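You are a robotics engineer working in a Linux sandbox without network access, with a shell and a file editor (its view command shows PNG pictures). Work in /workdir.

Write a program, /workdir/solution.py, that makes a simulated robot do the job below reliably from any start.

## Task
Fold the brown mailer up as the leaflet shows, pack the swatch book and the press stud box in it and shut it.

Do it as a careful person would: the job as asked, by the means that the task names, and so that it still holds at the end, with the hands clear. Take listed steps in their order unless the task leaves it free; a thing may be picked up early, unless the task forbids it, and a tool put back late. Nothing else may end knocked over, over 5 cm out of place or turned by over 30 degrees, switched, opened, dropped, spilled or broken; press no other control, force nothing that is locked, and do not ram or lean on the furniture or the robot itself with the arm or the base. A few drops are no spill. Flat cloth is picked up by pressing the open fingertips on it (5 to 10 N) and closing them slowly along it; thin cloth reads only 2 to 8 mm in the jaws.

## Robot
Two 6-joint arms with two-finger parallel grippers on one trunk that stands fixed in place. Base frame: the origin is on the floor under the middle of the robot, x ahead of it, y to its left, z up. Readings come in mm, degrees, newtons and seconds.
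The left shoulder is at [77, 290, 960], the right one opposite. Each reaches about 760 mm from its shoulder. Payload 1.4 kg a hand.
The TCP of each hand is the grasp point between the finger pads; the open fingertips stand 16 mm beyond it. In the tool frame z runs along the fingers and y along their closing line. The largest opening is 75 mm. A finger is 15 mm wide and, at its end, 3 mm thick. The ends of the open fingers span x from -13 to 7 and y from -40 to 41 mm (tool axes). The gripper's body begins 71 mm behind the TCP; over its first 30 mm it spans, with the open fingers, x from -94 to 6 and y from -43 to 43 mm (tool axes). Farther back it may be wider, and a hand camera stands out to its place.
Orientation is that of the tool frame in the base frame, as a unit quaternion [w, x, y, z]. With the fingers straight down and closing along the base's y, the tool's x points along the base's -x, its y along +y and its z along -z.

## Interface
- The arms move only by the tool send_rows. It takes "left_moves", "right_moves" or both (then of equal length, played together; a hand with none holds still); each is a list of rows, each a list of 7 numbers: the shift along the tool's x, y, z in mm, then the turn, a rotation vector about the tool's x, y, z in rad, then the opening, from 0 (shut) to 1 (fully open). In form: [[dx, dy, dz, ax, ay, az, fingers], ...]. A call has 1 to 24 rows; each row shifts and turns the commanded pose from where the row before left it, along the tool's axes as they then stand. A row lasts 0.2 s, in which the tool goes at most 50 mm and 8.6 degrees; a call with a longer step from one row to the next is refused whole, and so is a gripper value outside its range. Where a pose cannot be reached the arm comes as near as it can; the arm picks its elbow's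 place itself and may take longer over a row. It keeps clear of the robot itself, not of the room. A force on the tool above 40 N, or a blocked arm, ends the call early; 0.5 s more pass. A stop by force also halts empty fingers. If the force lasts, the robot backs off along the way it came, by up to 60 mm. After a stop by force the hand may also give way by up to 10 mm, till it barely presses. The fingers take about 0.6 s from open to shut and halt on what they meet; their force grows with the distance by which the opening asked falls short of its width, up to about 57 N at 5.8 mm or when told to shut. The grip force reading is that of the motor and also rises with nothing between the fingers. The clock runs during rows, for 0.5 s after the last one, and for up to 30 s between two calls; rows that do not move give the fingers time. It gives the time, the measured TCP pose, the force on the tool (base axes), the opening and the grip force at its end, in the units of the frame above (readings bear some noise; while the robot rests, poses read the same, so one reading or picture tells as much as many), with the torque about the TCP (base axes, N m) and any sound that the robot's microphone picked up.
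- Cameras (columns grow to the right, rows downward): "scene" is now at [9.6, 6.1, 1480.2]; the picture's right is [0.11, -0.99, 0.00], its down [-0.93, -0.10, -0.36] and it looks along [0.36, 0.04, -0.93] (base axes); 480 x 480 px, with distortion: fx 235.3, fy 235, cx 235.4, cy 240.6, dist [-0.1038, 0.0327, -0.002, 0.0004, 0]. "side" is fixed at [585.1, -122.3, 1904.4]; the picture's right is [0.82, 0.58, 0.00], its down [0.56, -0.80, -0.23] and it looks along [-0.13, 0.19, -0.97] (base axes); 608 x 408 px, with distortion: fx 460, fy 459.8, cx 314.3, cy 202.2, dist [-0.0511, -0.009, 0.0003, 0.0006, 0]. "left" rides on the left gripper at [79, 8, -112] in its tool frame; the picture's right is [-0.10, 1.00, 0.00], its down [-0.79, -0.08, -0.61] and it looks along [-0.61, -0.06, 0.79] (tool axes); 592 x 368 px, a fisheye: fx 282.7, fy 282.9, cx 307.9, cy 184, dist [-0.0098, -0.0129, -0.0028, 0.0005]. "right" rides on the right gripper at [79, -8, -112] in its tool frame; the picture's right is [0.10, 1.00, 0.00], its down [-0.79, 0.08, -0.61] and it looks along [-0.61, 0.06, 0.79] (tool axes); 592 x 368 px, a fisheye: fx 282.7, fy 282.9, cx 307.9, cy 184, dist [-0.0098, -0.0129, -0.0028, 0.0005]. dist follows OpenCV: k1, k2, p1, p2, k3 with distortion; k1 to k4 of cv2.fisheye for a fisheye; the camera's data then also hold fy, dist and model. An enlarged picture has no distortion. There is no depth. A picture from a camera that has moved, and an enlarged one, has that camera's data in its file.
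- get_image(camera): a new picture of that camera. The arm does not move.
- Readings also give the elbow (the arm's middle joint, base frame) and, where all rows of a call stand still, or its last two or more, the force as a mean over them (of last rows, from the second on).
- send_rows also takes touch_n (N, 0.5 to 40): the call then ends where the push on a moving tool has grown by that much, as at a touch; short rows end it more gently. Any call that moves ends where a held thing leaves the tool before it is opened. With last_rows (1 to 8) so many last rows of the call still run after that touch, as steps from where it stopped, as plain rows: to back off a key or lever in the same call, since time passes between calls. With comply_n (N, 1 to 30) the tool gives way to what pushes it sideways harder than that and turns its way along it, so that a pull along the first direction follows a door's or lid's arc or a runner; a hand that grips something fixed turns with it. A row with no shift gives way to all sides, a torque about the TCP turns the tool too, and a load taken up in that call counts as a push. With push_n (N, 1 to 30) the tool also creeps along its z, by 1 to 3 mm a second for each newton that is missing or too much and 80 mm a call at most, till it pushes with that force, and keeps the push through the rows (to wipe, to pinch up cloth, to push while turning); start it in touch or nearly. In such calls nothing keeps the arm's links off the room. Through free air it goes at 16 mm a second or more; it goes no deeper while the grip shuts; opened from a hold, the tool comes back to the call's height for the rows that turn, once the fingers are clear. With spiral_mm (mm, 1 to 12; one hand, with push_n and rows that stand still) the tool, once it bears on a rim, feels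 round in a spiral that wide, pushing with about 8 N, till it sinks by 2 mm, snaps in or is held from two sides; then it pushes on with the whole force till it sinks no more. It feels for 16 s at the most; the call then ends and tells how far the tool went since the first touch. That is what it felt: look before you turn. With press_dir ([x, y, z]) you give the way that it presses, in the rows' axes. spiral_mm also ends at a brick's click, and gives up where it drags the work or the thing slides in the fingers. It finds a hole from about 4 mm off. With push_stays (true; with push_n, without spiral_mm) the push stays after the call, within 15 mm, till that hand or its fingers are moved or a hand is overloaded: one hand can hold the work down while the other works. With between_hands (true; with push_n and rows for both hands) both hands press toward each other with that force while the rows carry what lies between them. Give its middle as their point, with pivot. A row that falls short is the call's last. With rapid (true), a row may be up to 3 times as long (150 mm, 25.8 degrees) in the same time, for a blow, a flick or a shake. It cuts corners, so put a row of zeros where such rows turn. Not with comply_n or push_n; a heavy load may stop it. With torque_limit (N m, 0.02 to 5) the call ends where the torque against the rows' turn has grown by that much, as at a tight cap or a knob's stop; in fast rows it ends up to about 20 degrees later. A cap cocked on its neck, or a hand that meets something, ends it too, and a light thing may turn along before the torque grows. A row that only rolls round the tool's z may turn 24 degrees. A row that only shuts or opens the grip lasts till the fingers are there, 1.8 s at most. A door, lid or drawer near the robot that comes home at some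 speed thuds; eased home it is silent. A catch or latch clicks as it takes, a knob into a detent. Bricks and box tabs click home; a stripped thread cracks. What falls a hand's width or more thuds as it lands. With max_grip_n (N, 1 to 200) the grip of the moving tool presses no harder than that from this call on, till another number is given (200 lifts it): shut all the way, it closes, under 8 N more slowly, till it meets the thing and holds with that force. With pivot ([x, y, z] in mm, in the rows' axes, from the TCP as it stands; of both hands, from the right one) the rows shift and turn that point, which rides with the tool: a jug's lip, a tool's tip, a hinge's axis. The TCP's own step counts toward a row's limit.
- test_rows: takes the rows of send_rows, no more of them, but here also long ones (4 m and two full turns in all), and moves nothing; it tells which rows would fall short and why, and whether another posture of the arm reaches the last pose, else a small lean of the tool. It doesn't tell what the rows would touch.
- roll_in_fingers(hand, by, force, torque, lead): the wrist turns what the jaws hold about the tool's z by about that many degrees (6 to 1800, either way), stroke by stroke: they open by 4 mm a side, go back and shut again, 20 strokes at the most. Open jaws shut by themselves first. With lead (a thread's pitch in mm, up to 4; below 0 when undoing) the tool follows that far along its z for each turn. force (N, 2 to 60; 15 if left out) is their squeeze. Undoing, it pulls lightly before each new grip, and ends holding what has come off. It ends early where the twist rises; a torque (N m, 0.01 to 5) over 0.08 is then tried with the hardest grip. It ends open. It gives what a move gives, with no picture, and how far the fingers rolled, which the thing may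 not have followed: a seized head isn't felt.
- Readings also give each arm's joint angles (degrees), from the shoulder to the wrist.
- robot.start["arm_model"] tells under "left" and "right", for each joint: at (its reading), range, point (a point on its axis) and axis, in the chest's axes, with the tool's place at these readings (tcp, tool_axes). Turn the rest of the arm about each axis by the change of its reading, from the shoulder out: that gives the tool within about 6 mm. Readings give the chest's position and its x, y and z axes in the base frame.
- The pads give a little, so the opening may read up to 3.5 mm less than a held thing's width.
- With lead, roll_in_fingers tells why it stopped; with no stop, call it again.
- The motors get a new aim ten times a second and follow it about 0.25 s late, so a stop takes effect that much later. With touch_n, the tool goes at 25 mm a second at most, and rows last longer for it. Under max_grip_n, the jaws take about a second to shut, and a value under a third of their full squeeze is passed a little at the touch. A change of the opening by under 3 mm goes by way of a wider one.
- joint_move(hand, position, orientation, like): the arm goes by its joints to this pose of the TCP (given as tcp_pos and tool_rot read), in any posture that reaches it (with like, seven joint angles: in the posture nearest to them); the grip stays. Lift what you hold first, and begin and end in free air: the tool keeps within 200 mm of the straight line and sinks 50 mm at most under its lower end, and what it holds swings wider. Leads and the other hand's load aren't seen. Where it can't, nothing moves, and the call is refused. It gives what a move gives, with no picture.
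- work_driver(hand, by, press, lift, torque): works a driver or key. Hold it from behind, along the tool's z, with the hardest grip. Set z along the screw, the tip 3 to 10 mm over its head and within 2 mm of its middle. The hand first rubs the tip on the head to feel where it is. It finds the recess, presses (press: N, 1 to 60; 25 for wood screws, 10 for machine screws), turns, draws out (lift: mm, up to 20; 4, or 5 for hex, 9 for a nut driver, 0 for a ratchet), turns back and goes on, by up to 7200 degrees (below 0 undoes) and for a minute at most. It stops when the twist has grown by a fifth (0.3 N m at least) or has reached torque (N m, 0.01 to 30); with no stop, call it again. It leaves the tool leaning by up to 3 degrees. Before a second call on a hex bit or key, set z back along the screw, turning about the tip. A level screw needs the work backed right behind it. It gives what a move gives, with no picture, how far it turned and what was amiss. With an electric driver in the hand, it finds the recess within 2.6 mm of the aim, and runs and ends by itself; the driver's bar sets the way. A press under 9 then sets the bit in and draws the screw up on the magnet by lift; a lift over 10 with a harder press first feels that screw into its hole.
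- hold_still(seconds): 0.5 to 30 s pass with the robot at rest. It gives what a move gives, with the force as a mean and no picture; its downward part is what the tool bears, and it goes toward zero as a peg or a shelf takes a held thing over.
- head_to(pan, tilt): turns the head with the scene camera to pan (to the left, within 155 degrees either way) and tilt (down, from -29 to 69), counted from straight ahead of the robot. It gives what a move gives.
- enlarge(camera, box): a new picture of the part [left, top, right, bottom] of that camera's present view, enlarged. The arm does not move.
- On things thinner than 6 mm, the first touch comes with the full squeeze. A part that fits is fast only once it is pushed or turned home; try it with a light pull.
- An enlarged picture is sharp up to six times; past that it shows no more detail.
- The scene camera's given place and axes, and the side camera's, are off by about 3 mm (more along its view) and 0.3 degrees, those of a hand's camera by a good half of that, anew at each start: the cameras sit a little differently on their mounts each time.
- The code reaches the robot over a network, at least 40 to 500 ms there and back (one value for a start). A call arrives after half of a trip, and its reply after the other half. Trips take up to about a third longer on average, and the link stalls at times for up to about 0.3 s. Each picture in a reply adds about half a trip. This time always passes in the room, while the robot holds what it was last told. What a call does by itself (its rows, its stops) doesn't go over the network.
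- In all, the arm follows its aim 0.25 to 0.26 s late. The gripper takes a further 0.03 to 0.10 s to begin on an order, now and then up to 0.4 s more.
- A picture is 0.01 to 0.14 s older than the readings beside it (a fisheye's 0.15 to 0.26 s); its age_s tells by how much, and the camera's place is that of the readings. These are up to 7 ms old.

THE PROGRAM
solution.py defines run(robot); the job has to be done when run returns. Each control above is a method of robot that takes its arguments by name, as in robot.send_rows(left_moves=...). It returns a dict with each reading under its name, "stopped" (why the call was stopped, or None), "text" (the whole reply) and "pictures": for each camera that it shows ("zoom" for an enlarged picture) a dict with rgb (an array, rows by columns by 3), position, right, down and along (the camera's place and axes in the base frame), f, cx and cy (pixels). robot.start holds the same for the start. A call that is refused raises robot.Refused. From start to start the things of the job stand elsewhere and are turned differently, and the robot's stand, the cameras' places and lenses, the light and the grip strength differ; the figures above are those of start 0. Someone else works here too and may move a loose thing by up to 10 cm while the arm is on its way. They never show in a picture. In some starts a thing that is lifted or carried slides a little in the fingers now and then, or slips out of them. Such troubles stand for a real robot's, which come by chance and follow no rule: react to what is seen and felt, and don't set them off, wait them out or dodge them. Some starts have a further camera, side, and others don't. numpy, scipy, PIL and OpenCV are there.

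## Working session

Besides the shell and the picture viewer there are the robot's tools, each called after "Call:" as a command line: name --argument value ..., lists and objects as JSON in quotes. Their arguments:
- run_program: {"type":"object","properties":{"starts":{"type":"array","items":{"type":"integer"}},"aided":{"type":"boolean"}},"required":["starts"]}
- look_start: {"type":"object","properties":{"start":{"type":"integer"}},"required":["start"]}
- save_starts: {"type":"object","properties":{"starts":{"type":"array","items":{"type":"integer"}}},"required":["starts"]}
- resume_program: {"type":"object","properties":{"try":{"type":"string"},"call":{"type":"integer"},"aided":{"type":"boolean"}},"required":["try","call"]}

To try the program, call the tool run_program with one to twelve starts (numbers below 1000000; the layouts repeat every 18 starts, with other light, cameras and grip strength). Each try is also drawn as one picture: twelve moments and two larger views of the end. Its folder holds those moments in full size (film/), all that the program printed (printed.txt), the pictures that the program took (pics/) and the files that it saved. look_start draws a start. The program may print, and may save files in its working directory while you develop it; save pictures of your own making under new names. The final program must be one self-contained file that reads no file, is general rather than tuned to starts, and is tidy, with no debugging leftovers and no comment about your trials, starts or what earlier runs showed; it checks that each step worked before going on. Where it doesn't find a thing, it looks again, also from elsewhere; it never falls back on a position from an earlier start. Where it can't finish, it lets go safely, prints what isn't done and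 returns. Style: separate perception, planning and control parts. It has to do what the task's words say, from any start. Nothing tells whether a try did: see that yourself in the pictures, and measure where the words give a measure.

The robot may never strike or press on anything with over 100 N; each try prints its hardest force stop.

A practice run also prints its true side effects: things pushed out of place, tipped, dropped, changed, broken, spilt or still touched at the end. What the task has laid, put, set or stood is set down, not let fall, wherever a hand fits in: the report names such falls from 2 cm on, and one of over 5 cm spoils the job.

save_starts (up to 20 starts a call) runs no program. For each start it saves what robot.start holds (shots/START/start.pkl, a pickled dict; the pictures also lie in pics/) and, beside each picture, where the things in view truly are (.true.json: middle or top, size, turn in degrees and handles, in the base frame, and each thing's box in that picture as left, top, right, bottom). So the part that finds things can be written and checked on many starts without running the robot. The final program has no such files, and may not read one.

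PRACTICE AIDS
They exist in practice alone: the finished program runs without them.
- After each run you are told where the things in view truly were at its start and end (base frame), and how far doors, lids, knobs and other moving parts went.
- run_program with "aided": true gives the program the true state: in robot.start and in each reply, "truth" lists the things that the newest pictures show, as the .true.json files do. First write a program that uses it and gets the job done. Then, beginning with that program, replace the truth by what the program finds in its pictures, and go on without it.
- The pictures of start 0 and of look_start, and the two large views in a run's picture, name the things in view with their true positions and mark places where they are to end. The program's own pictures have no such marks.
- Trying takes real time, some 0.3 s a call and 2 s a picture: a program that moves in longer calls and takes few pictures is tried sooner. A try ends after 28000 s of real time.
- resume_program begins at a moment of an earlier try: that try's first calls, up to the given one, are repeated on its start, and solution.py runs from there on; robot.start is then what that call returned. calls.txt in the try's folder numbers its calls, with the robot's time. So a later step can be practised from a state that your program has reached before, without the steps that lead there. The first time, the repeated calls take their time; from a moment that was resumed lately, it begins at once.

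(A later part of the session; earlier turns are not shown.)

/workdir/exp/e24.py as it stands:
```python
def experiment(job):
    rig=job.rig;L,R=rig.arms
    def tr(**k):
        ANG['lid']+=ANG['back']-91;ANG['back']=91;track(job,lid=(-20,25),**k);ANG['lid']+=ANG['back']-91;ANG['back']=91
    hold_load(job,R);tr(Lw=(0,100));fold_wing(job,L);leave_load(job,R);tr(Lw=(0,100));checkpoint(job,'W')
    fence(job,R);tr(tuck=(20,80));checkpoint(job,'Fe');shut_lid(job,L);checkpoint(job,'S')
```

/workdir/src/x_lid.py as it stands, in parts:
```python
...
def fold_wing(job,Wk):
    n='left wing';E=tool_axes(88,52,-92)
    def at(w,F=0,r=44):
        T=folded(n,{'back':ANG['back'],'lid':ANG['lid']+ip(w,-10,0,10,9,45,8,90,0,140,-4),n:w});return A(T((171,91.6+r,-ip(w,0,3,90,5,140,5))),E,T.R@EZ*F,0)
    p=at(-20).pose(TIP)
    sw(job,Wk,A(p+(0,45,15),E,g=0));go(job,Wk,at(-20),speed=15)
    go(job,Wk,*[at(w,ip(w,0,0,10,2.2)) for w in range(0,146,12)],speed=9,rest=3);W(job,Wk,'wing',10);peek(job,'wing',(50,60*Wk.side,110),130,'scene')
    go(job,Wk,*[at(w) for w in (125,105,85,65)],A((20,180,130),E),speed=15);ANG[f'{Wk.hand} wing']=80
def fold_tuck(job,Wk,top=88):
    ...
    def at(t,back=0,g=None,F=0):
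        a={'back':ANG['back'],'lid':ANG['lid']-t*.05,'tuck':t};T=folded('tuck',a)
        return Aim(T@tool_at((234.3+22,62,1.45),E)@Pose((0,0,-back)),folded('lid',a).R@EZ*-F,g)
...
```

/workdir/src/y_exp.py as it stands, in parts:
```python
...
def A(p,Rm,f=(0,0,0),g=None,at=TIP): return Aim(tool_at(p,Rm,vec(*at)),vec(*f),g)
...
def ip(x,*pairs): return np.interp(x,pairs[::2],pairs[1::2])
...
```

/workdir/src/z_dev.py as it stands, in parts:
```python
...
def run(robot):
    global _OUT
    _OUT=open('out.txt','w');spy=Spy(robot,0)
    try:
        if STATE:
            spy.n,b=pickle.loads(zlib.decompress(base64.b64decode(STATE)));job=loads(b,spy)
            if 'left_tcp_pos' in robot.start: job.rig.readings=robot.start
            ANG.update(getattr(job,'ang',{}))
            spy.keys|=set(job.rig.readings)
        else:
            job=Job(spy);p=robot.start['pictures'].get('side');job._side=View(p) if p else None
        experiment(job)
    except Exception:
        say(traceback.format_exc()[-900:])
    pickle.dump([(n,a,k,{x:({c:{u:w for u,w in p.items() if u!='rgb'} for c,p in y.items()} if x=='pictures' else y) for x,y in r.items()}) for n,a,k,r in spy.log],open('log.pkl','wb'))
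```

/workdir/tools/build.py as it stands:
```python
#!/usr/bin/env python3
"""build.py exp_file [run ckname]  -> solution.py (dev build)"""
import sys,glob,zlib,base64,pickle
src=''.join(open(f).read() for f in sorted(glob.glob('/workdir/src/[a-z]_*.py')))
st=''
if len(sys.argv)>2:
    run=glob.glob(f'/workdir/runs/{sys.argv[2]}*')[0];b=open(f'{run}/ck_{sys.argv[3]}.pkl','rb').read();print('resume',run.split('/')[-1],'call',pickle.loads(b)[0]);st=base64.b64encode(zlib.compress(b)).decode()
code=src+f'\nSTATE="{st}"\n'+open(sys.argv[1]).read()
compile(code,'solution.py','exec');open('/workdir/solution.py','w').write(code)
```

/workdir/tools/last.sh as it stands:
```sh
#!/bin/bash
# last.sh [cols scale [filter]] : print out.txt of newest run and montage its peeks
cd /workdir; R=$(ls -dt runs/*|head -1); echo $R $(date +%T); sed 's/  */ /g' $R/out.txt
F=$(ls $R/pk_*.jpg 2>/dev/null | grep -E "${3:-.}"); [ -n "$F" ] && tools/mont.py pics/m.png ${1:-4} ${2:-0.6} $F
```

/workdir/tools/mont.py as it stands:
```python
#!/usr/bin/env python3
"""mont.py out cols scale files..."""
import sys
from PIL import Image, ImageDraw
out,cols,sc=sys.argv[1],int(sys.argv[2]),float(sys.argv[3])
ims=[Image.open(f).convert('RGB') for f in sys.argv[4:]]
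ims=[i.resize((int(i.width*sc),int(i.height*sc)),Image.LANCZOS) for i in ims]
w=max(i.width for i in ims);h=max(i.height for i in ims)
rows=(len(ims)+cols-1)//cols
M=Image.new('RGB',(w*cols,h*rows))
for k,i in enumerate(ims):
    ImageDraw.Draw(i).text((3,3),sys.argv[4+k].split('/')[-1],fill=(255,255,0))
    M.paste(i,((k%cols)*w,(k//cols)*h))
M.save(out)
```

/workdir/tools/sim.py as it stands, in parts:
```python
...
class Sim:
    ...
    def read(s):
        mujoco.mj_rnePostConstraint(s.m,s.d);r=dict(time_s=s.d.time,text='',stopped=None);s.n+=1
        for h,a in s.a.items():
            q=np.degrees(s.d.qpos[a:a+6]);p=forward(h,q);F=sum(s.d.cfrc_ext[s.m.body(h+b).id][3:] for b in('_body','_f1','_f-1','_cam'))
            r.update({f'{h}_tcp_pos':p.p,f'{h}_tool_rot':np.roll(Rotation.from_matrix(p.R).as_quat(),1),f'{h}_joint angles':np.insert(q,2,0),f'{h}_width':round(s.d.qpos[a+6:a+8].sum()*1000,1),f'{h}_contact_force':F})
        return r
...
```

Call:
resume_program --try "039_start13" --call 296 --aided true

```text
start 13: the program ran to its end; ended at 670 s after 4 calls; force stops 0; side effects: mailer flap is still touched; picture: runs/040_start13/film.png
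truly, at the start (base frame, mm): brown mailer middle [373.0, 2.0, 741.0], turned -81.0 degrees; swatch book middle [355.0, 390.0, 748.0], turned 65.0 degrees; brown mailer inside top [377.0, 2.0, 743.0], turned -81.0 degrees; press stud box middle [308.0, -296.0, 749.0], turned 6.0 degrees; brown mailer left wall top middle [347.0, 168.0, 741.0], turned to 0.0 degrees (shut 90.0, open 0.0); brown mailer left inner wall middle [342.0, 200.0, 741.0], turned to 0.0 degrees (shut 90.0, open 0.0); brown mailer left outer wall middle [353.0, 134.0, 741.0], turned to -0.0 degrees (shut 90.0, open 0.0); brown mailer left back ear middle [441.0, 140.0, 741.0], turned to 0.0 degrees (shut 90.0, open 0.0); brown mailer left front ear middle [267.0, 113.0, 741.0], turned to -0.0 degrees (shut 90.0, open 0.0); brown mailer right front ear middle [305.0, -136.0, 741.0], turned to -0.0 degrees (shut 90.0, open 0.0); brown mailer right outer wall middle [394.0, -131.0, 741.0], turned to -0.0 degrees (shut 90.0, open 0.0); brown mailer right wall top middle [399.0, -164.0, 741.0], turned to 0.0 degrees (shut 90.0, open 0.0); brown mailer front wall middle [285.0, -12.0, 741.0], turned to 0.0 degrees (shut 90.0, open 0.0); brown mailer left lid wing middle [532.0, 142.0, 741.0], turned to 0.0 degrees (shut 90.0, open 0.0); brown mailer right inner wall middle [404.0, -197.0, 741.0], turned to 0.0 degrees (shut 90.0, open 0.0); brown mailer back wall middle [462.0, 15.0, 741.0], turned to -0.0 degrees (shut 90.0, open 0.0)
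truly, at the end (base frame, mm): brown mailer middle [406.0, 20.0, 744.0], turned -80.0 degrees; swatch book middle [356.0, 390.0, 748.0], turned 65.0 degrees; brown mailer inside top [410.0, 21.0, 745.0], turned -80.0 degrees; press stud box middle [308.0, -296.0, 749.0], turned 6.0 degrees; brown mailer front wall middle [347.0, 9.0, 777.0], turned to 86.5 degrees (shut 90.0, open 0.0); brown mailer back wall middle [465.0, 31.0, 772.0], turned to 90.2 degrees (shut 90.0, open 0.0); brown mailer right inner wall middle [424.0, -75.0, 776.0], turned to 99.3 degrees (shut 90.0, open 0.0); brown mailer right outer wall middle [425.0, -82.0, 775.0], turned to 89.6 degrees (shut 90.0, open 0.0); brown mailer right front ear middle [391.0, -85.0, 776.0], turned to 89.5 degrees (shut 90.0, open 0.0); brown mailer left wall top middle [390.0, 119.0, 805.0], turned to 92.3 degrees (shut 90.0, open 0.0); brown mailer right back ear middle [457.0, -73.0, 772.0], turned to 89.5 degrees (shut 90.0, open 0.0); brown mailer right wall top middle [426.0, -78.0, 805.0], turned to 79.9 degrees (shut 90.0, open 0.0); brown mailer left lid wing middle [441.0, 142.0, 861.0], turned to 19.0 degrees (shut 90.0, open 0.0); brown mailer left front ear middle [355.0, 113.0, 776.0], turned to 89.5 degrees (shut 90.0, open 0.0); brown mailer left inner wall middle [390.0, 115.0, 775.0], turned to 87.1 degrees (shut 90.0, open 0.0); brown mailer left outer wall middle [389.0, 122.0, 775.0], turned to 89.5 degrees (shut 90.0, open 0.0)
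truly, parts that move: brown mailer left wall top turns from 90 (shut) to 0 (open) degrees: 0 at the start, 0 to 92.4 on the way, 92.3 at the end; brown mailer left inner wall turns from 90 (shut) to 0 (open) degrees: 0 at the start, 0 to 95.5 on the way, 87.1 at the end; brown mailer left outer wall turns from 90 (shut) to 0 (open) degrees: -0 at the start, -0 to 90.4 on the way, 89.5 at the end; brown mailer left back ear turns from 90 (shut) to 0 (open) degrees: 0 at the start, 0 to 90 on the way, 89.5 at the end; brown mailer left front ear turns from 90 (shut) to 0 (open) degrees: -0 at the start, -0 to 90 on the way, 89.5 at the end; brown mailer right front ear turns from 90 (shut) to 0 (open) degrees: -0 at the start, -0 to 89.5 on the way, 89.5 at the end; brown mailer right outer wall turns from 90 (shut) to 0 (open) degrees: -0 at the start, -0 to 89.6 on the way, 89.6 at the end; brown mailer right wall top turns from 90 (shut) to 0 (open) degrees: 0 at the start, 0 to 80 on the way, 79.9 at the end
```

```bash
cd /workdir && tools/last.sh 4 0.55 'wing|arc|in|down|off'
```

```text
runs/040_start13 20:26:49
 # 300 send_rows stopped in row 9 (right hand): the arm was blocked (forearm on something outside); the commanded pose is now the measured one {'stops so far': 1, 'stopped in row 9 (right hand)': 'the arm was blocked (forearm on something outside); the commanded pose is now the measured one'} []
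placed(job,arm,a) for a in aims]},**k)
 ~~~~~~~~~~~~^^^^^^^^^^^^^^^^^^^^^^^^^^^^^^^^^^^^^^^^^^^^^
 File "solution.py", line 876, in move
 self.play(paths, rest)
 ~~~~~~~~~^^^^^^^^^^^^^
 File "solution.py", line 835, in play
 self.send([{arm: Aim(arm.command_for(path[min(i, len(path) - 1)]), opening=arm.aim.opening)
 ~~~~~~~~~^^^^^^^^^^^^^^^^^^^^^^^^^^^^^^^^^^^^^^^^^^^^^^^^^^^^^^^^^^^^^^^^^^^^^^^^^^^^^^^^^^
 for arm, path in paths.items()} for i in range(max(map(len, paths.values())) + rest)])
 ^^^^^^^^^^^^^^^^^^^^^^^^^^^^^^^^^^^^^^^^^^^^^^^^^^^^^^^^^^^^^^^^^^^^^^^^^^^^^^^^^^^^^^
 File "solution.py", line 854, in send
 raise Failure(f"a move was {stopped}")
<run_path>.Failure: a move was stopped in row 9 (right hand): the arm was blocked (forearm on something outside); the commanded pose is now the measured one
```

View /workdir/pics/m.png

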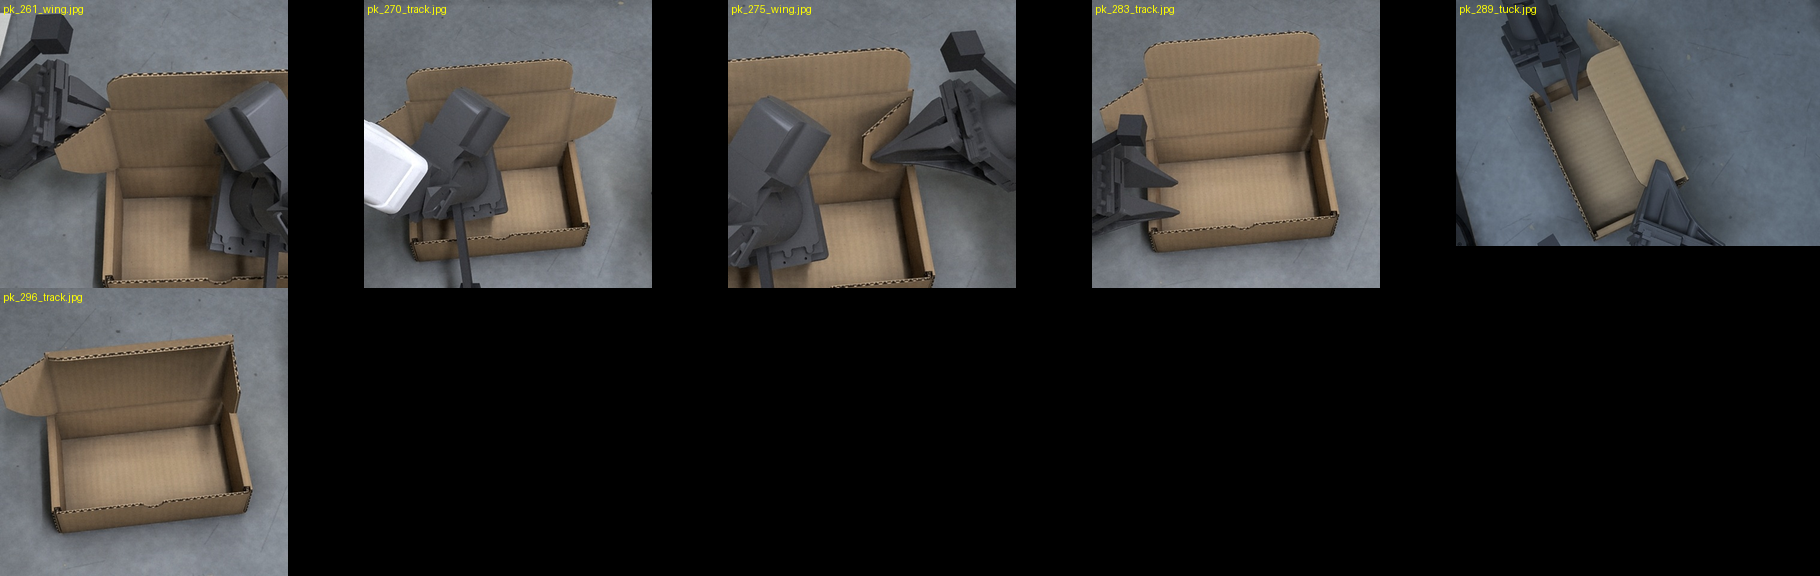

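```bash
cd /workdir && sed -i 's/hold_load(job,R)/rails(job,R,13)/; s/leave_load(job,R)/unrails(job,R)/' exp/e24.py && sed -i 's/say(traceback.format_exc()\[-900:\])/say(*[l.strip()[-60:] for l in traceback.format_exc().split("\\n") if l.startswith("  File")],traceback.format_exc()[-200:])/' src/z_dev.py && sed -i 's/^F=/rm -f pics\/m.png; F=/' tools/last.sh && python tools/build.py exp/e24.py 039 T
```

```text
resume 039_start13 call 296
```

Call:
resume_program --try "039_start13" --call 296 --aided true

```text
start 13: the program ran to its end; ended at 760 s after 44 calls; force stops 0; side effects: none; picture: runs/041_start13/film.png
truly, at the start (base frame, mm): brown mailer middle [373.0, 2.0, 741.0], turned -81.0 degrees; swatch book middle [355.0, 390.0, 748.0], turned 65.0 degrees; brown mailer inside top [377.0, 2.0, 743.0], turned -81.0 degrees; press stud box middle [308.0, -296.0, 749.0], turned 6.0 degrees; brown mailer left wall top middle [347.0, 168.0, 741.0], turned to 0.0 degrees (shut 90.0, open 0.0); brown mailer left inner wall middle [342.0, 200.0, 741.0], turned to 0.0 degrees (shut 90.0, open 0.0); brown mailer left outer wall middle [353.0, 134.0, 741.0], turned to -0.0 degrees (shut 90.0, open 0.0); brown mailer left back ear middle [441.0, 140.0, 741.0], turned to 0.0 degrees (shut 90.0, open 0.0); brown mailer left front ear middle [267.0, 113.0, 741.0], turned to -0.0 degrees (shut 90.0, open 0.0); brown mailer right front ear middle [305.0, -136.0, 741.0], turned to -0.0 degrees (shut 90.0, open 0.0); brown mailer right outer wall middle [394.0, -131.0, 741.0], turned to -0.0 degrees (shut 90.0, open 0.0); brown mailer right wall top middle [399.0, -164.0, 741.0], turned to 0.0 degrees (shut 90.0, open 0.0); brown mailer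 front wall middle [285.0, -12.0, 741.0], turned to 0.0 degrees (shut 90.0, open 0.0); brown mailer left lid wing middle [532.0, 142.0, 741.0], turned to 0.0 degrees (shut 90.0, open 0.0); brown mailer right inner wall middle [404.0, -197.0, 741.0], turned to 0.0 degrees (shut 90.0, open 0.0); brown mailer back wall middle [462.0, 15.0, 741.0], turned to -0.0 degrees (shut 90.0, open 0.0)
truly, at the end (base frame, mm): brown mailer middle [354.0, 7.0, 741.0], turned -84.0 degrees; swatch book middle [356.0, 390.0, 748.0], turned 65.0 degrees; brown mailer inside top [358.0, 8.0, 743.0], turned -84.0 degrees; press stud box middle [308.0, -296.0, 749.0], turned 6.0 degrees; brown mailer tuck flap middle [351.0, 7.0, 919.0], turned to 56.5 degrees (shut 90.0, open 0.0); brown mailer lid middle [394.0, 12.0, 857.0], turned to 16.4 degrees (shut 90.0, open 0.0); brown mailer back wall middle [412.0, 14.0, 772.0], turned to 91.2 degrees (shut 90.0, open 0.0); brown mailer right lid wing middle [382.0, -83.0, 851.0], turned to 88.8 degrees (shut 90.0, open 0.0); brown mailer left lid wing middle [362.0, 103.0, 851.0], turned to 84.5 degrees (shut 90.0, open 0.0); brown mailer right wall top middle [365.0, -92.0, 803.0], turned to 89.6 degrees (shut 90.0, open 0.0); brown mailer front wall middle [293.0, 1.0, 772.0], turned to 86.4 degrees (shut 90.0, open 0.0); brown mailer right inner wall middle [364.0, -89.0, 773.0], turned to 89.8 degrees (shut 90.0, open 0.0); brown mailer right outer wall middle [365.0, -96.0, 772.0], turned to 89.5 degrees (shut 90.0, open 0.0); brown mailer left wall top middle [343.0, 107.0, 802.0], turned to 92.3 degrees (shut 90.0, open 0.0); brown mailer right front ear middle [330.0, -96.0, 772.0], turned to 89.5 degrees (shut 90.0, open 0.0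); brown mailer left inner wall middle [343.0, 103.0, 772.0], turned to 87.1 degrees (shut 90.0, open 0.0)
truly, parts that move: brown mailer left wall top turns from 90 (shut) to 0 (open) degrees: 0 at the start, 0 to 92.3 on the way, 92.3 at the end; brown mailer left inner wall turns from 90 (shut) to 0 (open) degrees: 0 at the start, 0 to 87.1 on the way, 87.1 at the end; brown mailer left outer wall turns from 90 (shut) to 0 (open) degrees: -0 at the start, -0 to 89.6 on the way, 89.6 at the end; brown mailer left back ear turns from 90 (shut) to 0 (open) degrees: 0 at the start, 0 to 0 on the way, 0 at the end; brown mailer left front ear turns from 90 (shut) to 0 (open) degrees: -0 at the start, -0 to 89.5 on the way, 89.5 at the end; brown mailer right front ear turns from 90 (shut) to 0 (open) degrees: -0 at the start, -0 to 89.9 on the way, 89.5 at the end; brown mailer right outer wall turns from 90 (shut) to 0 (open) degrees: -0 at the start, -0 to 90.3 on the way, 89.5 at the end; brown mailer right wall top turns from 90 (shut) to 0 (open) degrees: 0 at the start, 0 to 90.8 on the way, 89.6 at the end
```

```bash
cd /workdir && tools/last.sh 4 0.5 'wing|arc|in|down|off'
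```

```text
runs/041_start13 20:30:23
[300] track [403.4 4.9] 6.84 [ 1. -0. -0.] 0.94/412 F=85 B=91 tuck=42 Lfe=90 Lbe=90 Lw=19 Lo=89 Lt=90(92) Li=89 Rfe=91 Rbe=90 Rw=89 Ro=89 Rt=90(85) Ri=90(96)
 l wing tip [ 32.6 60. 116.5] err [3.9 0.2 1.9] F [ 1.5 -1.1 -0.1] w 0.0
[305] wing box d[-2. 1. 4.] a-1 t1 F=86 Li=87 Lo=90 Lt=92 Lw=142 Rbe=90 Rfe=90 Ri=90 Ro=90 Rt=91 Rw=89 lid=-3
[309] track [404.5 3.8] 6.37 [ 1. -0. -1.] 0.95/531 F=86 B=90 tuck=42 Lfe=90 Lbe=90 Lw=84 Lo=89 Lt=90(92) Li=89(87) Rfe=91 Rbe=90 Rw=89 Ro=89 Rt=90 Ri=90
== CK W call 309 t 694.3
 r fence tip [ 66.5 -14.2 4.4] err [-0.7 -1.9 2. ] F [ 2.4 1.9 -14.6] w 0.0
[313] track [404.3 3.7] 6.35 [ 1. -0. -1.] 0.95/525 F=86 B=91 tuck=42 Lfe=91 Lbe=90 Lw=84 Lo=89 Lt=90(92) Li=89 Rfe=91 Rbe=90 Rw=88 Ro=89 Rt=90 Ri=90
== CK Fe call 313 t 705.6
 l arc tip [ -7.9 -25.7 150.1] err [11.6 -0.5 9.5] F [ 1.3 -0.5 -4.8] w 56.2
[319] arc box d[-4. 3. 1.] a-0 t0 B=91 F=86 Li=87 Lw=84 Rbe=90 Rfe=90 Ri=90 Ro=90 Rt=90 Rw=89 lid=31 tuck=102
 l arc tip [ -9. -24.8 135. ] err [19.2 0.4 12.1] F [ 0.9 -0.3 -4.4] w 56.2
[321] arc box d[-2. 3. 1.] a1 t0 B=91 F=86 Lt=92 Lw=84 Rbe=90 Rfe=90 Ri=90 Ro=90 Rt=90 Rw=89 lid=28 tuck=101
 l arc tip [-10.3 -25.1 125.9] err [26.2 0.1 18.1] F [ 0.7 -1.3 -4.1] w 56.4
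[323] arc box d[-2. 3. 1.] a1 t0 B=91 F=86 Lt=92 Lw=84 Rbe=90 Rfe=90 Ri=90 Ro=90 Rt=90 Rw=89 lid=30 tuck=104
 l arc tip [ -8.1 -27.5 123. ] err [37.2 -2.3 29.6] F [-0. -1.5 -5.5] w 56.4
[325] arc box d[-2. 3. 1.] a1 t0 B=91 F=86 Lt=92 Lw=84 Rbe=90 Rfe=90 Ri=90 Ro=90 Rt=90 Rw=89 lid=31 tuck=103
[326] h box d[-2. 3. 1.] a1 t0 B=91 F=86 Lt=92 Lw=84 Rbe=90 Rfe=90 Ri=90 Ro=90 Rt=90 Rw=89 lid=31 tuck=103
 # 327 send_rows stopped in row 6 (left hand): the held thing left the tool; the commanded pose is now the measured one {'stopped in row 6 (left hand)': 'the held thing left the tool; the commanded pose is now the measured one'} []
 l arc tip [-11.9 -31.4 109.3] err [35.6 -6.2 30.8] F [ 0.7 -0.6 -5.4] w 56.0
[329] arc box d[-16. -2. 1.] a4 t0 B=91 F=86 Lt=92 Lw=84 Rbe=90 Rfe=90 Ri=90 Ro=90 Rt=90 Rw=89 lid=30 tuck=79
 l in tip [ -8.7 -32.6 106.7] err [40.4 -7.4 39.9] F [ 1.1 -1.6 -8.6] w 56.4
[-20. 0. -20.]
[331] in box d[-16. -2. 1.] a4 t0 B=91 F=86 Lt=92 Lw=84 Rbe=90 Rfe=90 Ri=90 Ro=90 Rt=90 Rw=89 lid=31 tuck=89
[332] h box d[-16. -2. 1.] a4 t0 B=91 F=86 Li=87 Lt=92 Lw=85 Rfe=90 Ri=90 Ro=90 Rt=90 Rw=89 lid=31 tuck=89
 l in2 tip [-18.1 -30.5 98.1] err [19.4 -5.3 16.8] F [-2. 0.5 -3.7] w 75.0
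[334] in2 box d[-7. -1. 1.] a-2 t0 B=91 F=86 Li=87 Lt=92 Lw=87 Rfe=90 Ri=90 Ro=90 Rt=90 Rw=89 lid=38 tuck=64
 l down tip [ 1. -35.7 112.2] err [ 45. -10.5 43.1] F [ 3.9 -4.3 -20.7] w 75.0
[337] down box d[-7. -2. 15.] a-2 t13 B=91 F=86 Li=87 Lt=92 Lw=87 Rfe=90 Ri=90 Ro=90 Rt=90 Rw=89 lid=41 tuck=62
 l off tip [-46.1 -20.1 133.1] err [-2.2 5.1 -5.9] F [-0.2 -0. 0.7] w 75.0
[340] off box d[-50. 9. 1.] a-0 t0 B=91 F=86 Li=87 Lt=92 Lw=84 Rfe=90 Ri=90 Ro=90 Rt=90 Rw=89 lid=16 tuck=56
== CK S call 340 t 759.4
```

View /workdir/pics/m.png

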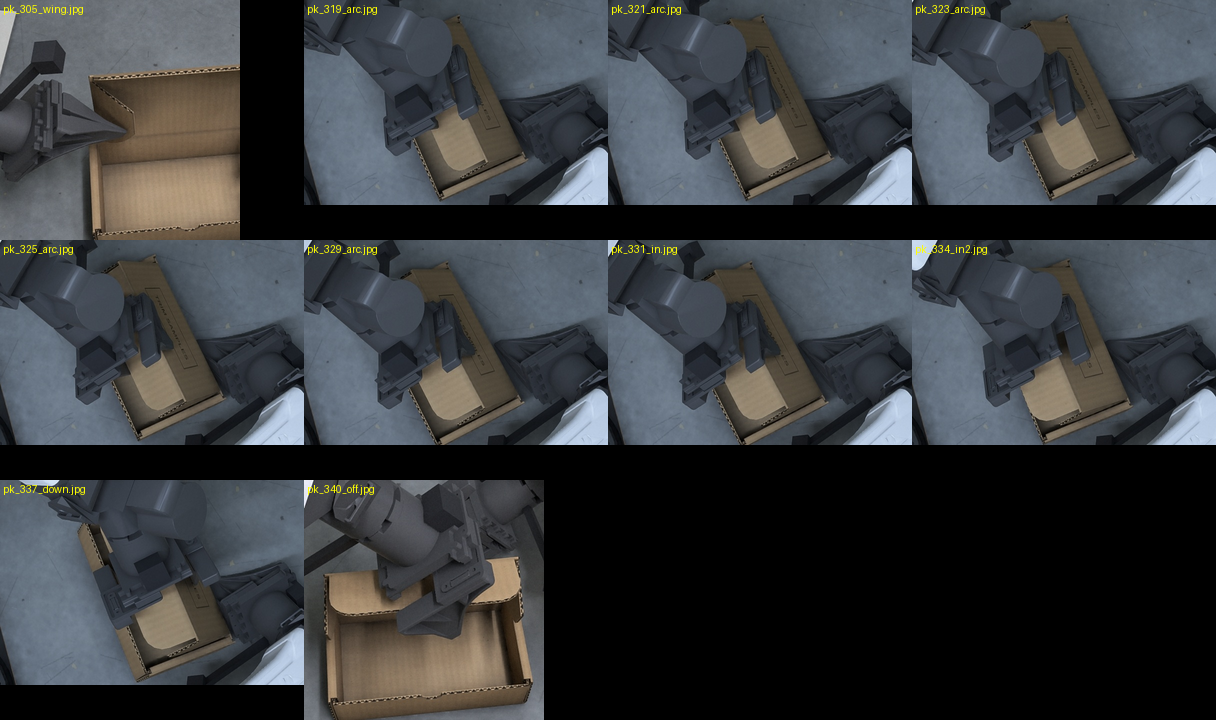

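```bash
cd /workdir && python - <<'E'
s=open('src/x_lid.py').read()
s=s.replace("at(w,ip(w,0,0,10,2.2)) for w in range(0,146,12)]","at(w,ip(w,0,0,10,2.2,125,2.2,156,3.5)) for w in range(0,157,12)]").replace("90,0,140,-4)","90,0,140,-4,156,-6)").replace("for w in (125,105,85,65)],A((20,180,130)","for w in (140,125,105,85,65)],A((20,180,130)")
open('src/x_lid.py','w').write(s)
E
python tools/build.py exp/e24.py 039 T
```

```text
resume 039_start13 call 296
```

Call:
resume_program --try "039_start13" --call 296 --aided true

```text
start 13: the program ran to its end; ended at 760 s after 44 calls; force stops 0; side effects: none; picture: runs/042_start13/film.png
truly, at the start (base frame, mm): brown mailer middle [373.0, 2.0, 741.0], turned -81.0 degrees; swatch book middle [355.0, 390.0, 748.0], turned 65.0 degrees; brown mailer inside top [377.0, 2.0, 743.0], turned -81.0 degrees; press stud box middle [308.0, -296.0, 749.0], turned 6.0 degrees; brown mailer left wall top middle [347.0, 168.0, 741.0], turned to 0.0 degrees (shut 90.0, open 0.0); brown mailer left inner wall middle [342.0, 200.0, 741.0], turned to 0.0 degrees (shut 90.0, open 0.0); brown mailer left outer wall middle [353.0, 134.0, 741.0], turned to -0.0 degrees (shut 90.0, open 0.0); brown mailer left back ear middle [441.0, 140.0, 741.0], turned to 0.0 degrees (shut 90.0, open 0.0); brown mailer left front ear middle [267.0, 113.0, 741.0], turned to -0.0 degrees (shut 90.0, open 0.0); brown mailer right front ear middle [305.0, -136.0, 741.0], turned to -0.0 degrees (shut 90.0, open 0.0); brown mailer right outer wall middle [394.0, -131.0, 741.0], turned to -0.0 degrees (shut 90.0, open 0.0); brown mailer right wall top middle [399.0, -164.0, 741.0], turned to 0.0 degrees (shut 90.0, open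 0.0); brown mailer front wall middle [285.0, -12.0, 741.0], turned to 0.0 degrees (shut 90.0, open 0.0); brown mailer left lid wing middle [532.0, 142.0, 741.0], turned to 0.0 degrees (shut 90.0, open 0.0); brown mailer right inner wall middle [404.0, -197.0, 741.0], turned to 0.0 degrees (shut 90.0, open 0.0); brown mailer back wall middle [462.0, 15.0, 741.0], turned to -0.0 degrees (shut 90.0, open 0.0)
truly, at the end (base frame, mm): brown mailer middle [363.0, 5.0, 741.0], turned -85.0 degrees; swatch book middle [356.0, 390.0, 748.0], turned 65.0 degrees; brown mailer inside top [367.0, 5.0, 743.0], turned -85.0 degrees; press stud box middle [308.0, -296.0, 749.0], turned 6.0 degrees; brown mailer tuck flap middle [357.0, 4.0, 919.0], turned to 52.8 degrees (shut 90.0, open 0.0); brown mailer lid middle [401.0, 8.0, 857.0], turned to 18.1 degrees (shut 90.0, open 0.0); brown mailer back wall middle [421.0, 9.0, 772.0], turned to 91.2 degrees (shut 90.0, open 0.0); brown mailer right lid wing middle [387.0, -86.0, 850.0], turned to 88.8 degrees (shut 90.0, open 0.0); brown mailer left lid wing middle [372.0, 96.0, 850.0], turned to 94.8 degrees (shut 90.0, open 0.0); brown mailer right wall top middle [371.0, -95.0, 803.0], turned to 88.5 degrees (shut 90.0, open 0.0); brown mailer right inner wall middle [371.0, -91.0, 773.0], turned to 90.8 degrees (shut 90.0, open 0.0); brown mailer front wall middle [302.0, 0.0, 772.0], turned to 86.4 degrees (shut 90.0, open 0.0); brown mailer right outer wall middle [371.0, -99.0, 772.0], turned to 89.5 degrees (shut 90.0, open 0.0); brown mailer left wall top middle [354.0, 104.0, 802.0], turned to 92.2 degrees (shut 90.0, open 0.0); brown mailer right front ear middle [336.0, -98.0, 772.0], turned to 89.5 degrees (shut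 90.0, open 0.0); brown mailer left inner wall middle [355.0, 101.0, 772.0], turned to 87.1 degrees (shut 90.0, open 0.0)
truly, parts that move: brown mailer left wall top turns from 90 (shut) to 0 (open) degrees: 0 at the start, 0 to 92.3 on the way, 92.2 at the end; brown mailer left inner wall turns from 90 (shut) to 0 (open) degrees: 0 at the start, 0 to 87.1 on the way, 87.1 at the end; brown mailer left outer wall turns from 90 (shut) to 0 (open) degrees: -0 at the start, -0 to 89.6 on the way, 89.5 at the end; brown mailer left back ear turns from 90 (shut) to 0 (open) degrees: 0 at the start, 0 to 0 on the way, 0 at the end; brown mailer left front ear turns from 90 (shut) to 0 (open) degrees: -0 at the start, -0 to 89.5 on the way, 89.5 at the end; brown mailer right front ear turns from 90 (shut) to 0 (open) degrees: -0 at the start, -0 to 90 on the way, 89.5 at the end; brown mailer right outer wall turns from 90 (shut) to 0 (open) degrees: -0 at the start, -0 to 90.4 on the way, 89.5 at the end; brown mailer right wall top turns from 90 (shut) to 0 (open) degrees: 0 at the start, 0 to 89.9 on the way, 88.5 at the end
```

```bash
cd /workdir && tools/last.sh 4 0.5 'wing|arc|in|down|off' | sed -E 's/ [LR](i|t|o|be|fe)=[0-9()]+//g'
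```

```text
runs/042_start13 20:37:46
[300] track [403.4 4.4] 6.86 [ 1. 0. -0.] 0.89/423 F=86 B=91 tuck=40 Lw=19 Rw=89
 l wing tip [ 46.2 54.7 117.1] err [7.9 0.7 2. ] F [ 1.6 -0.8 -0.1] w 0.0
[306] wing box d[-2. 2. 3.] a0 t1 F=86 Lw=159 Rw=89 lid=-4 tuck=42
[310] track [404.6 3.9] 6.48 [ 1. -0. -1.] 0.94/545 F=85 B=91 tuck=40 Lw=95 Rw=89
== CK W call 310 t 695.3
 r fence tip [ 67.6 -12.8 4.9] err [ 0.4 -0.6 2.5] F [ 0.1 1.2 -14.5] w 0.0
[314] track [404.4 3.8] 6.53 [ 1. -0. -0.] 0.94/538 F=86 B=90 tuck=43 Lw=95 Rw=88
== CK Fe call 314 t 706.9
 l arc tip [-11.1 -24.1 147.1] err [8.3 1.1 6.5] F [ 1.1 0.2 -3.6] w 56.2
[320] arc box d[-2. 2. 1.] a0 t0 B=91 F=86 Lw=95 Rw=89 lid=33 tuck=98
 l arc tip [ -8. -25.1 134.9] err [18.3 0.1 10.3] F [ 0.9 -0.2 -4.3] w 55.2
[322] arc box d[-2. 1. 1.] a1 t0 B=91 F=86 Lw=95 Rw=89 lid=27 tuck=102
 l arc tip [-11.9 -19.8 119.4] err [23.3 5.4 9.8] F [-0.7 0.1 -2.6] w 56.6
[324] arc box d[-14. 3. 1.] a0 t0 B=91 F=86 Lw=95 Rw=89 lid=26 tuck=63
 l arc tip [-14.4 -21.2 114.8] err [30. 4. 15.8] F [-0.9 -0.1 -3.1] w 56.6
[326] arc box d[-14. 3. 1.] a0 t0 B=91 F=86 Lw=95 Rw=89 lid=30 tuck=63
[327] h box d[-14. 3. 1.] a0 t0 B=91 F=86 Lw=95 Rw=89 lid=30 tuck=63
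 l arc tip [-12.3 -24.5 109.6] err [35.2 0.7 24.2] F [ 0.4 -1. -5. ] w 56.2
[329] arc box d[-14. 2. 1.] a0 t0 B=91 F=86 Lw=95 Rw=89 lid=31 tuck=72
 l in tip [ -8.3 -32. 106.4] err [40.8 -6.8 39.3] F [ 2.3 -1.4 -7.3] w 56.6
[-20. 0. -19.7]
[331] in box d[-12. -3. 1.] a1 t0 B=91 F=86 Lw=95 Rw=89 lid=32 tuck=83
[332] h box d[-12. -3. 1.] a1 t0 B=91 F=86 Lw=95 Rw=89 lid=32 tuck=83
 l in2 tip [-18.6 -30.5 99. ] err [18.9 -5.3 17.7] F [-0.6 0.6 -4.2] w 75.0
[334] in2 box d[-7. -1. 1.] a-3 t0 B=91 F=86 Lw=95 Rw=89 lid=38 tuck=59
 l down tip [ -0.4 -37. 112.7] err [ 43.6 -11.8 43.6] F [ 4. -4.8 -18.9] w 75.0
[337] down box d[-4. -4. 14.] a-3 t12 B=91 F=86 Lw=95 Rw=89 lid=41 tuck=56
 l off tip [-41.6 -24.1 140.3] err [2.4 1.1 1.2] F [-0.2 0.1 0.5] w 74.8
[340] off box d[-41. 6. 1.] a-2 t0 B=91 F=86 Lw=95 Rw=89 lid=18 tuck=53
== CK S call 340 t 759.5
```

View /workdir/pics/m.png

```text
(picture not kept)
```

```bash
cd /workdir && ls runs/042*/pk* && tools/mont.py pics/m.png 2 0.9 runs/042*/pk_327_h.jpg runs/042*/pk_314_track.jpg
```

```text
runs/042_start13/pk_300_track.jpg
runs/042_start13/pk_306_wing.jpg
runs/042_start13/pk_310_track.jpg
runs/042_start13/pk_314_track.jpg
runs/042_start13/pk_320_arc.jpg
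runs/042_start13/pk_322_arc.jpg
runs/042_start13/pk_324_arc.jpg
runs/042_start13/pk_326_arc.jpg
runs/042_start13/pk_327_h.jpg
runs/042_start13/pk_329_arc.jpg
runs/042_start13/pk_331_in.jpg
runs/042_start13/pk_332_h.jpg
runs/042_start13/pk_334_in2.jpg
runs/042_start13/pk_337_down.jpg
runs/042_start13/pk_340_off.jpg
```

View /workdir/pics/m.png

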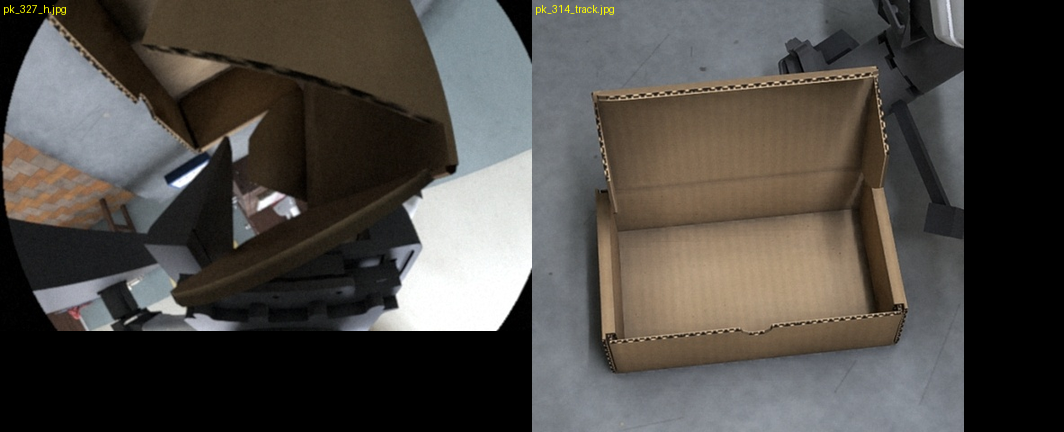

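```bash
cd /workdir && cat > /tmp/a.py <<'E'
import pickle,glob,numpy as np,sys
np.set_printoptions(precision=2,suppress=True,linewidth=200)
L=pickle.load(open(glob.glob('/workdir/runs/042*')[0]+'/log.pkl','rb'))
for n,a,k,r in L:
    if n>314 and a in('send_rows','hold_still'):
        print(n,a,r['left_tcp_pos'],r['left_contact_force'],r.get('left_mean force'),r['left_moment'],r['left_grip_force'],'| R',r['right_tcp_pos'],r['right_contact_force'])
E
python /tmp/a.py; tools/mont.py pics/m.png 2 1 runs/042*/pk_320_arc.jpg runs/042*/pk_337_down.jpg
```

```text
315 send_rows [389.6, 180.5, 921.6] [-0.3, -0.3, -0.5] None [-0.02, -0.01, 0.0] 0.0 | R [474.8, -15.2, 753.3] [0.6, -0.6, 13.4]
316 send_rows [447.5, 169.8, 999.0] [-1.4, 0.3, -0.1] None [0.03, 0.0, 0.03] 0.0 | R [474.8, -15.2, 753.3] [1.8, -0.1, 14.4]
317 send_rows [465.8, 18.2, 988.1] [-2.6, 0.3, -0.7] None [0.0, 0.03, -0.04] 0.0 | R [474.8, -15.2, 753.3] [0.5, -0.4, 13.9]
318 send_rows [462.8, 2.3, 974.3] [0.4, -0.5, 1.0] None [0.02, 0.0, -0.01] 0.1 | R [474.8, -15.2, 753.3] [0.9, -0.5, 14.1]
319 send_rows [386.4, -2.2, 888.6] [-0.5, 0.7, 3.4] [-1.03, -0.27, 3.56] [-0.02, 0.1, -0.06] 0.1 | R [474.9, -15.1, 753.2] [1.2, 0.2, 13.2]
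321 send_rows [388.6, -2.9, 875.6] [0.6, -0.4, 3.0] [-0.87, 0.08, 4.3] [0.02, -0.05, 0.03] 8.1 | R [475.1, -15.0, 753.2] [0.6, -0.5, 13.2]
323 send_rows [383.1, 1.0, 860.5] [0.5, 0.1, 3.4] [0.66, -0.05, 2.64] [0.08, 0.01, 0.01] 0.9 | R [475.0, -15.0, 753.3] [0.9, -1.1, 13.8]
325 send_rows [380.2, -0.7, 855.2] [-0.5, -0.5, 3.1] [0.9, 0.16, 3.06] [0.09, 0.03, 0.01] 0.9 | R [475.0, -15.1, 753.3] [0.1, -0.1, 13.3]
328 send_rows [382.5, -3.5, 849.2] [-0.6, -0.5, 5.2] [-0.51, 0.99, 4.95] [0.16, -0.03, 0.0] 1.8 | R [475.1, -15.1, 753.2] [0.4, -0.7, 14.0]
330 send_rows [387.5, -9.1, 844.3] [-0.8, 0.8, 6.6] [-2.46, 1.1, 7.27] [0.4, -0.11, 0.12] 4.0 | R [475.1, -15.1, 753.2] [0.5, -1.2, 13.5]
333 send_rows [379.3, -7.2, 840.7] [0.7, -0.5, 4.2] None [0.06, -0.2, 0.03] 1.1 | R [475.0, -15.0, 753.2] [0.2, -0.8, 13.6]
335 send_rows [400.1, -9.1, 853.2] [-6.1, 9.0, 18.8] None [0.63, -0.97, 0.01] 1.5 | R [475.2, -15.2, 753.1] [0.6, -2.6, 12.7]
336 hold_still [400.1, -9.5, 853.4] [-5.6, 4.4, 19.1] [-4.52, 4.35, 18.9] [1.3, -0.86, 0.17] 2.2 | R [475.2, -15.1, 753.1] [1.5, 0.1, 13.3]
338 send_rows [362.0, -4.9, 889.3] [1.7, -0.1, -1.3] None [-0.01, -0.01, -0.02] 0.0 | R [475.0, -15.1, 753.2] [0.5, -0.4, 13.2]
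339 hold_still [362.0, -5.1, 889.5] [-0.9, -1.6, 0.1] [0.19, -0.11, -0.49] [-0.01, -0.05, -0.02] 0.1 | R [475.0, -15.1, 753.2] [0.7, -0.4, 13.9]
```

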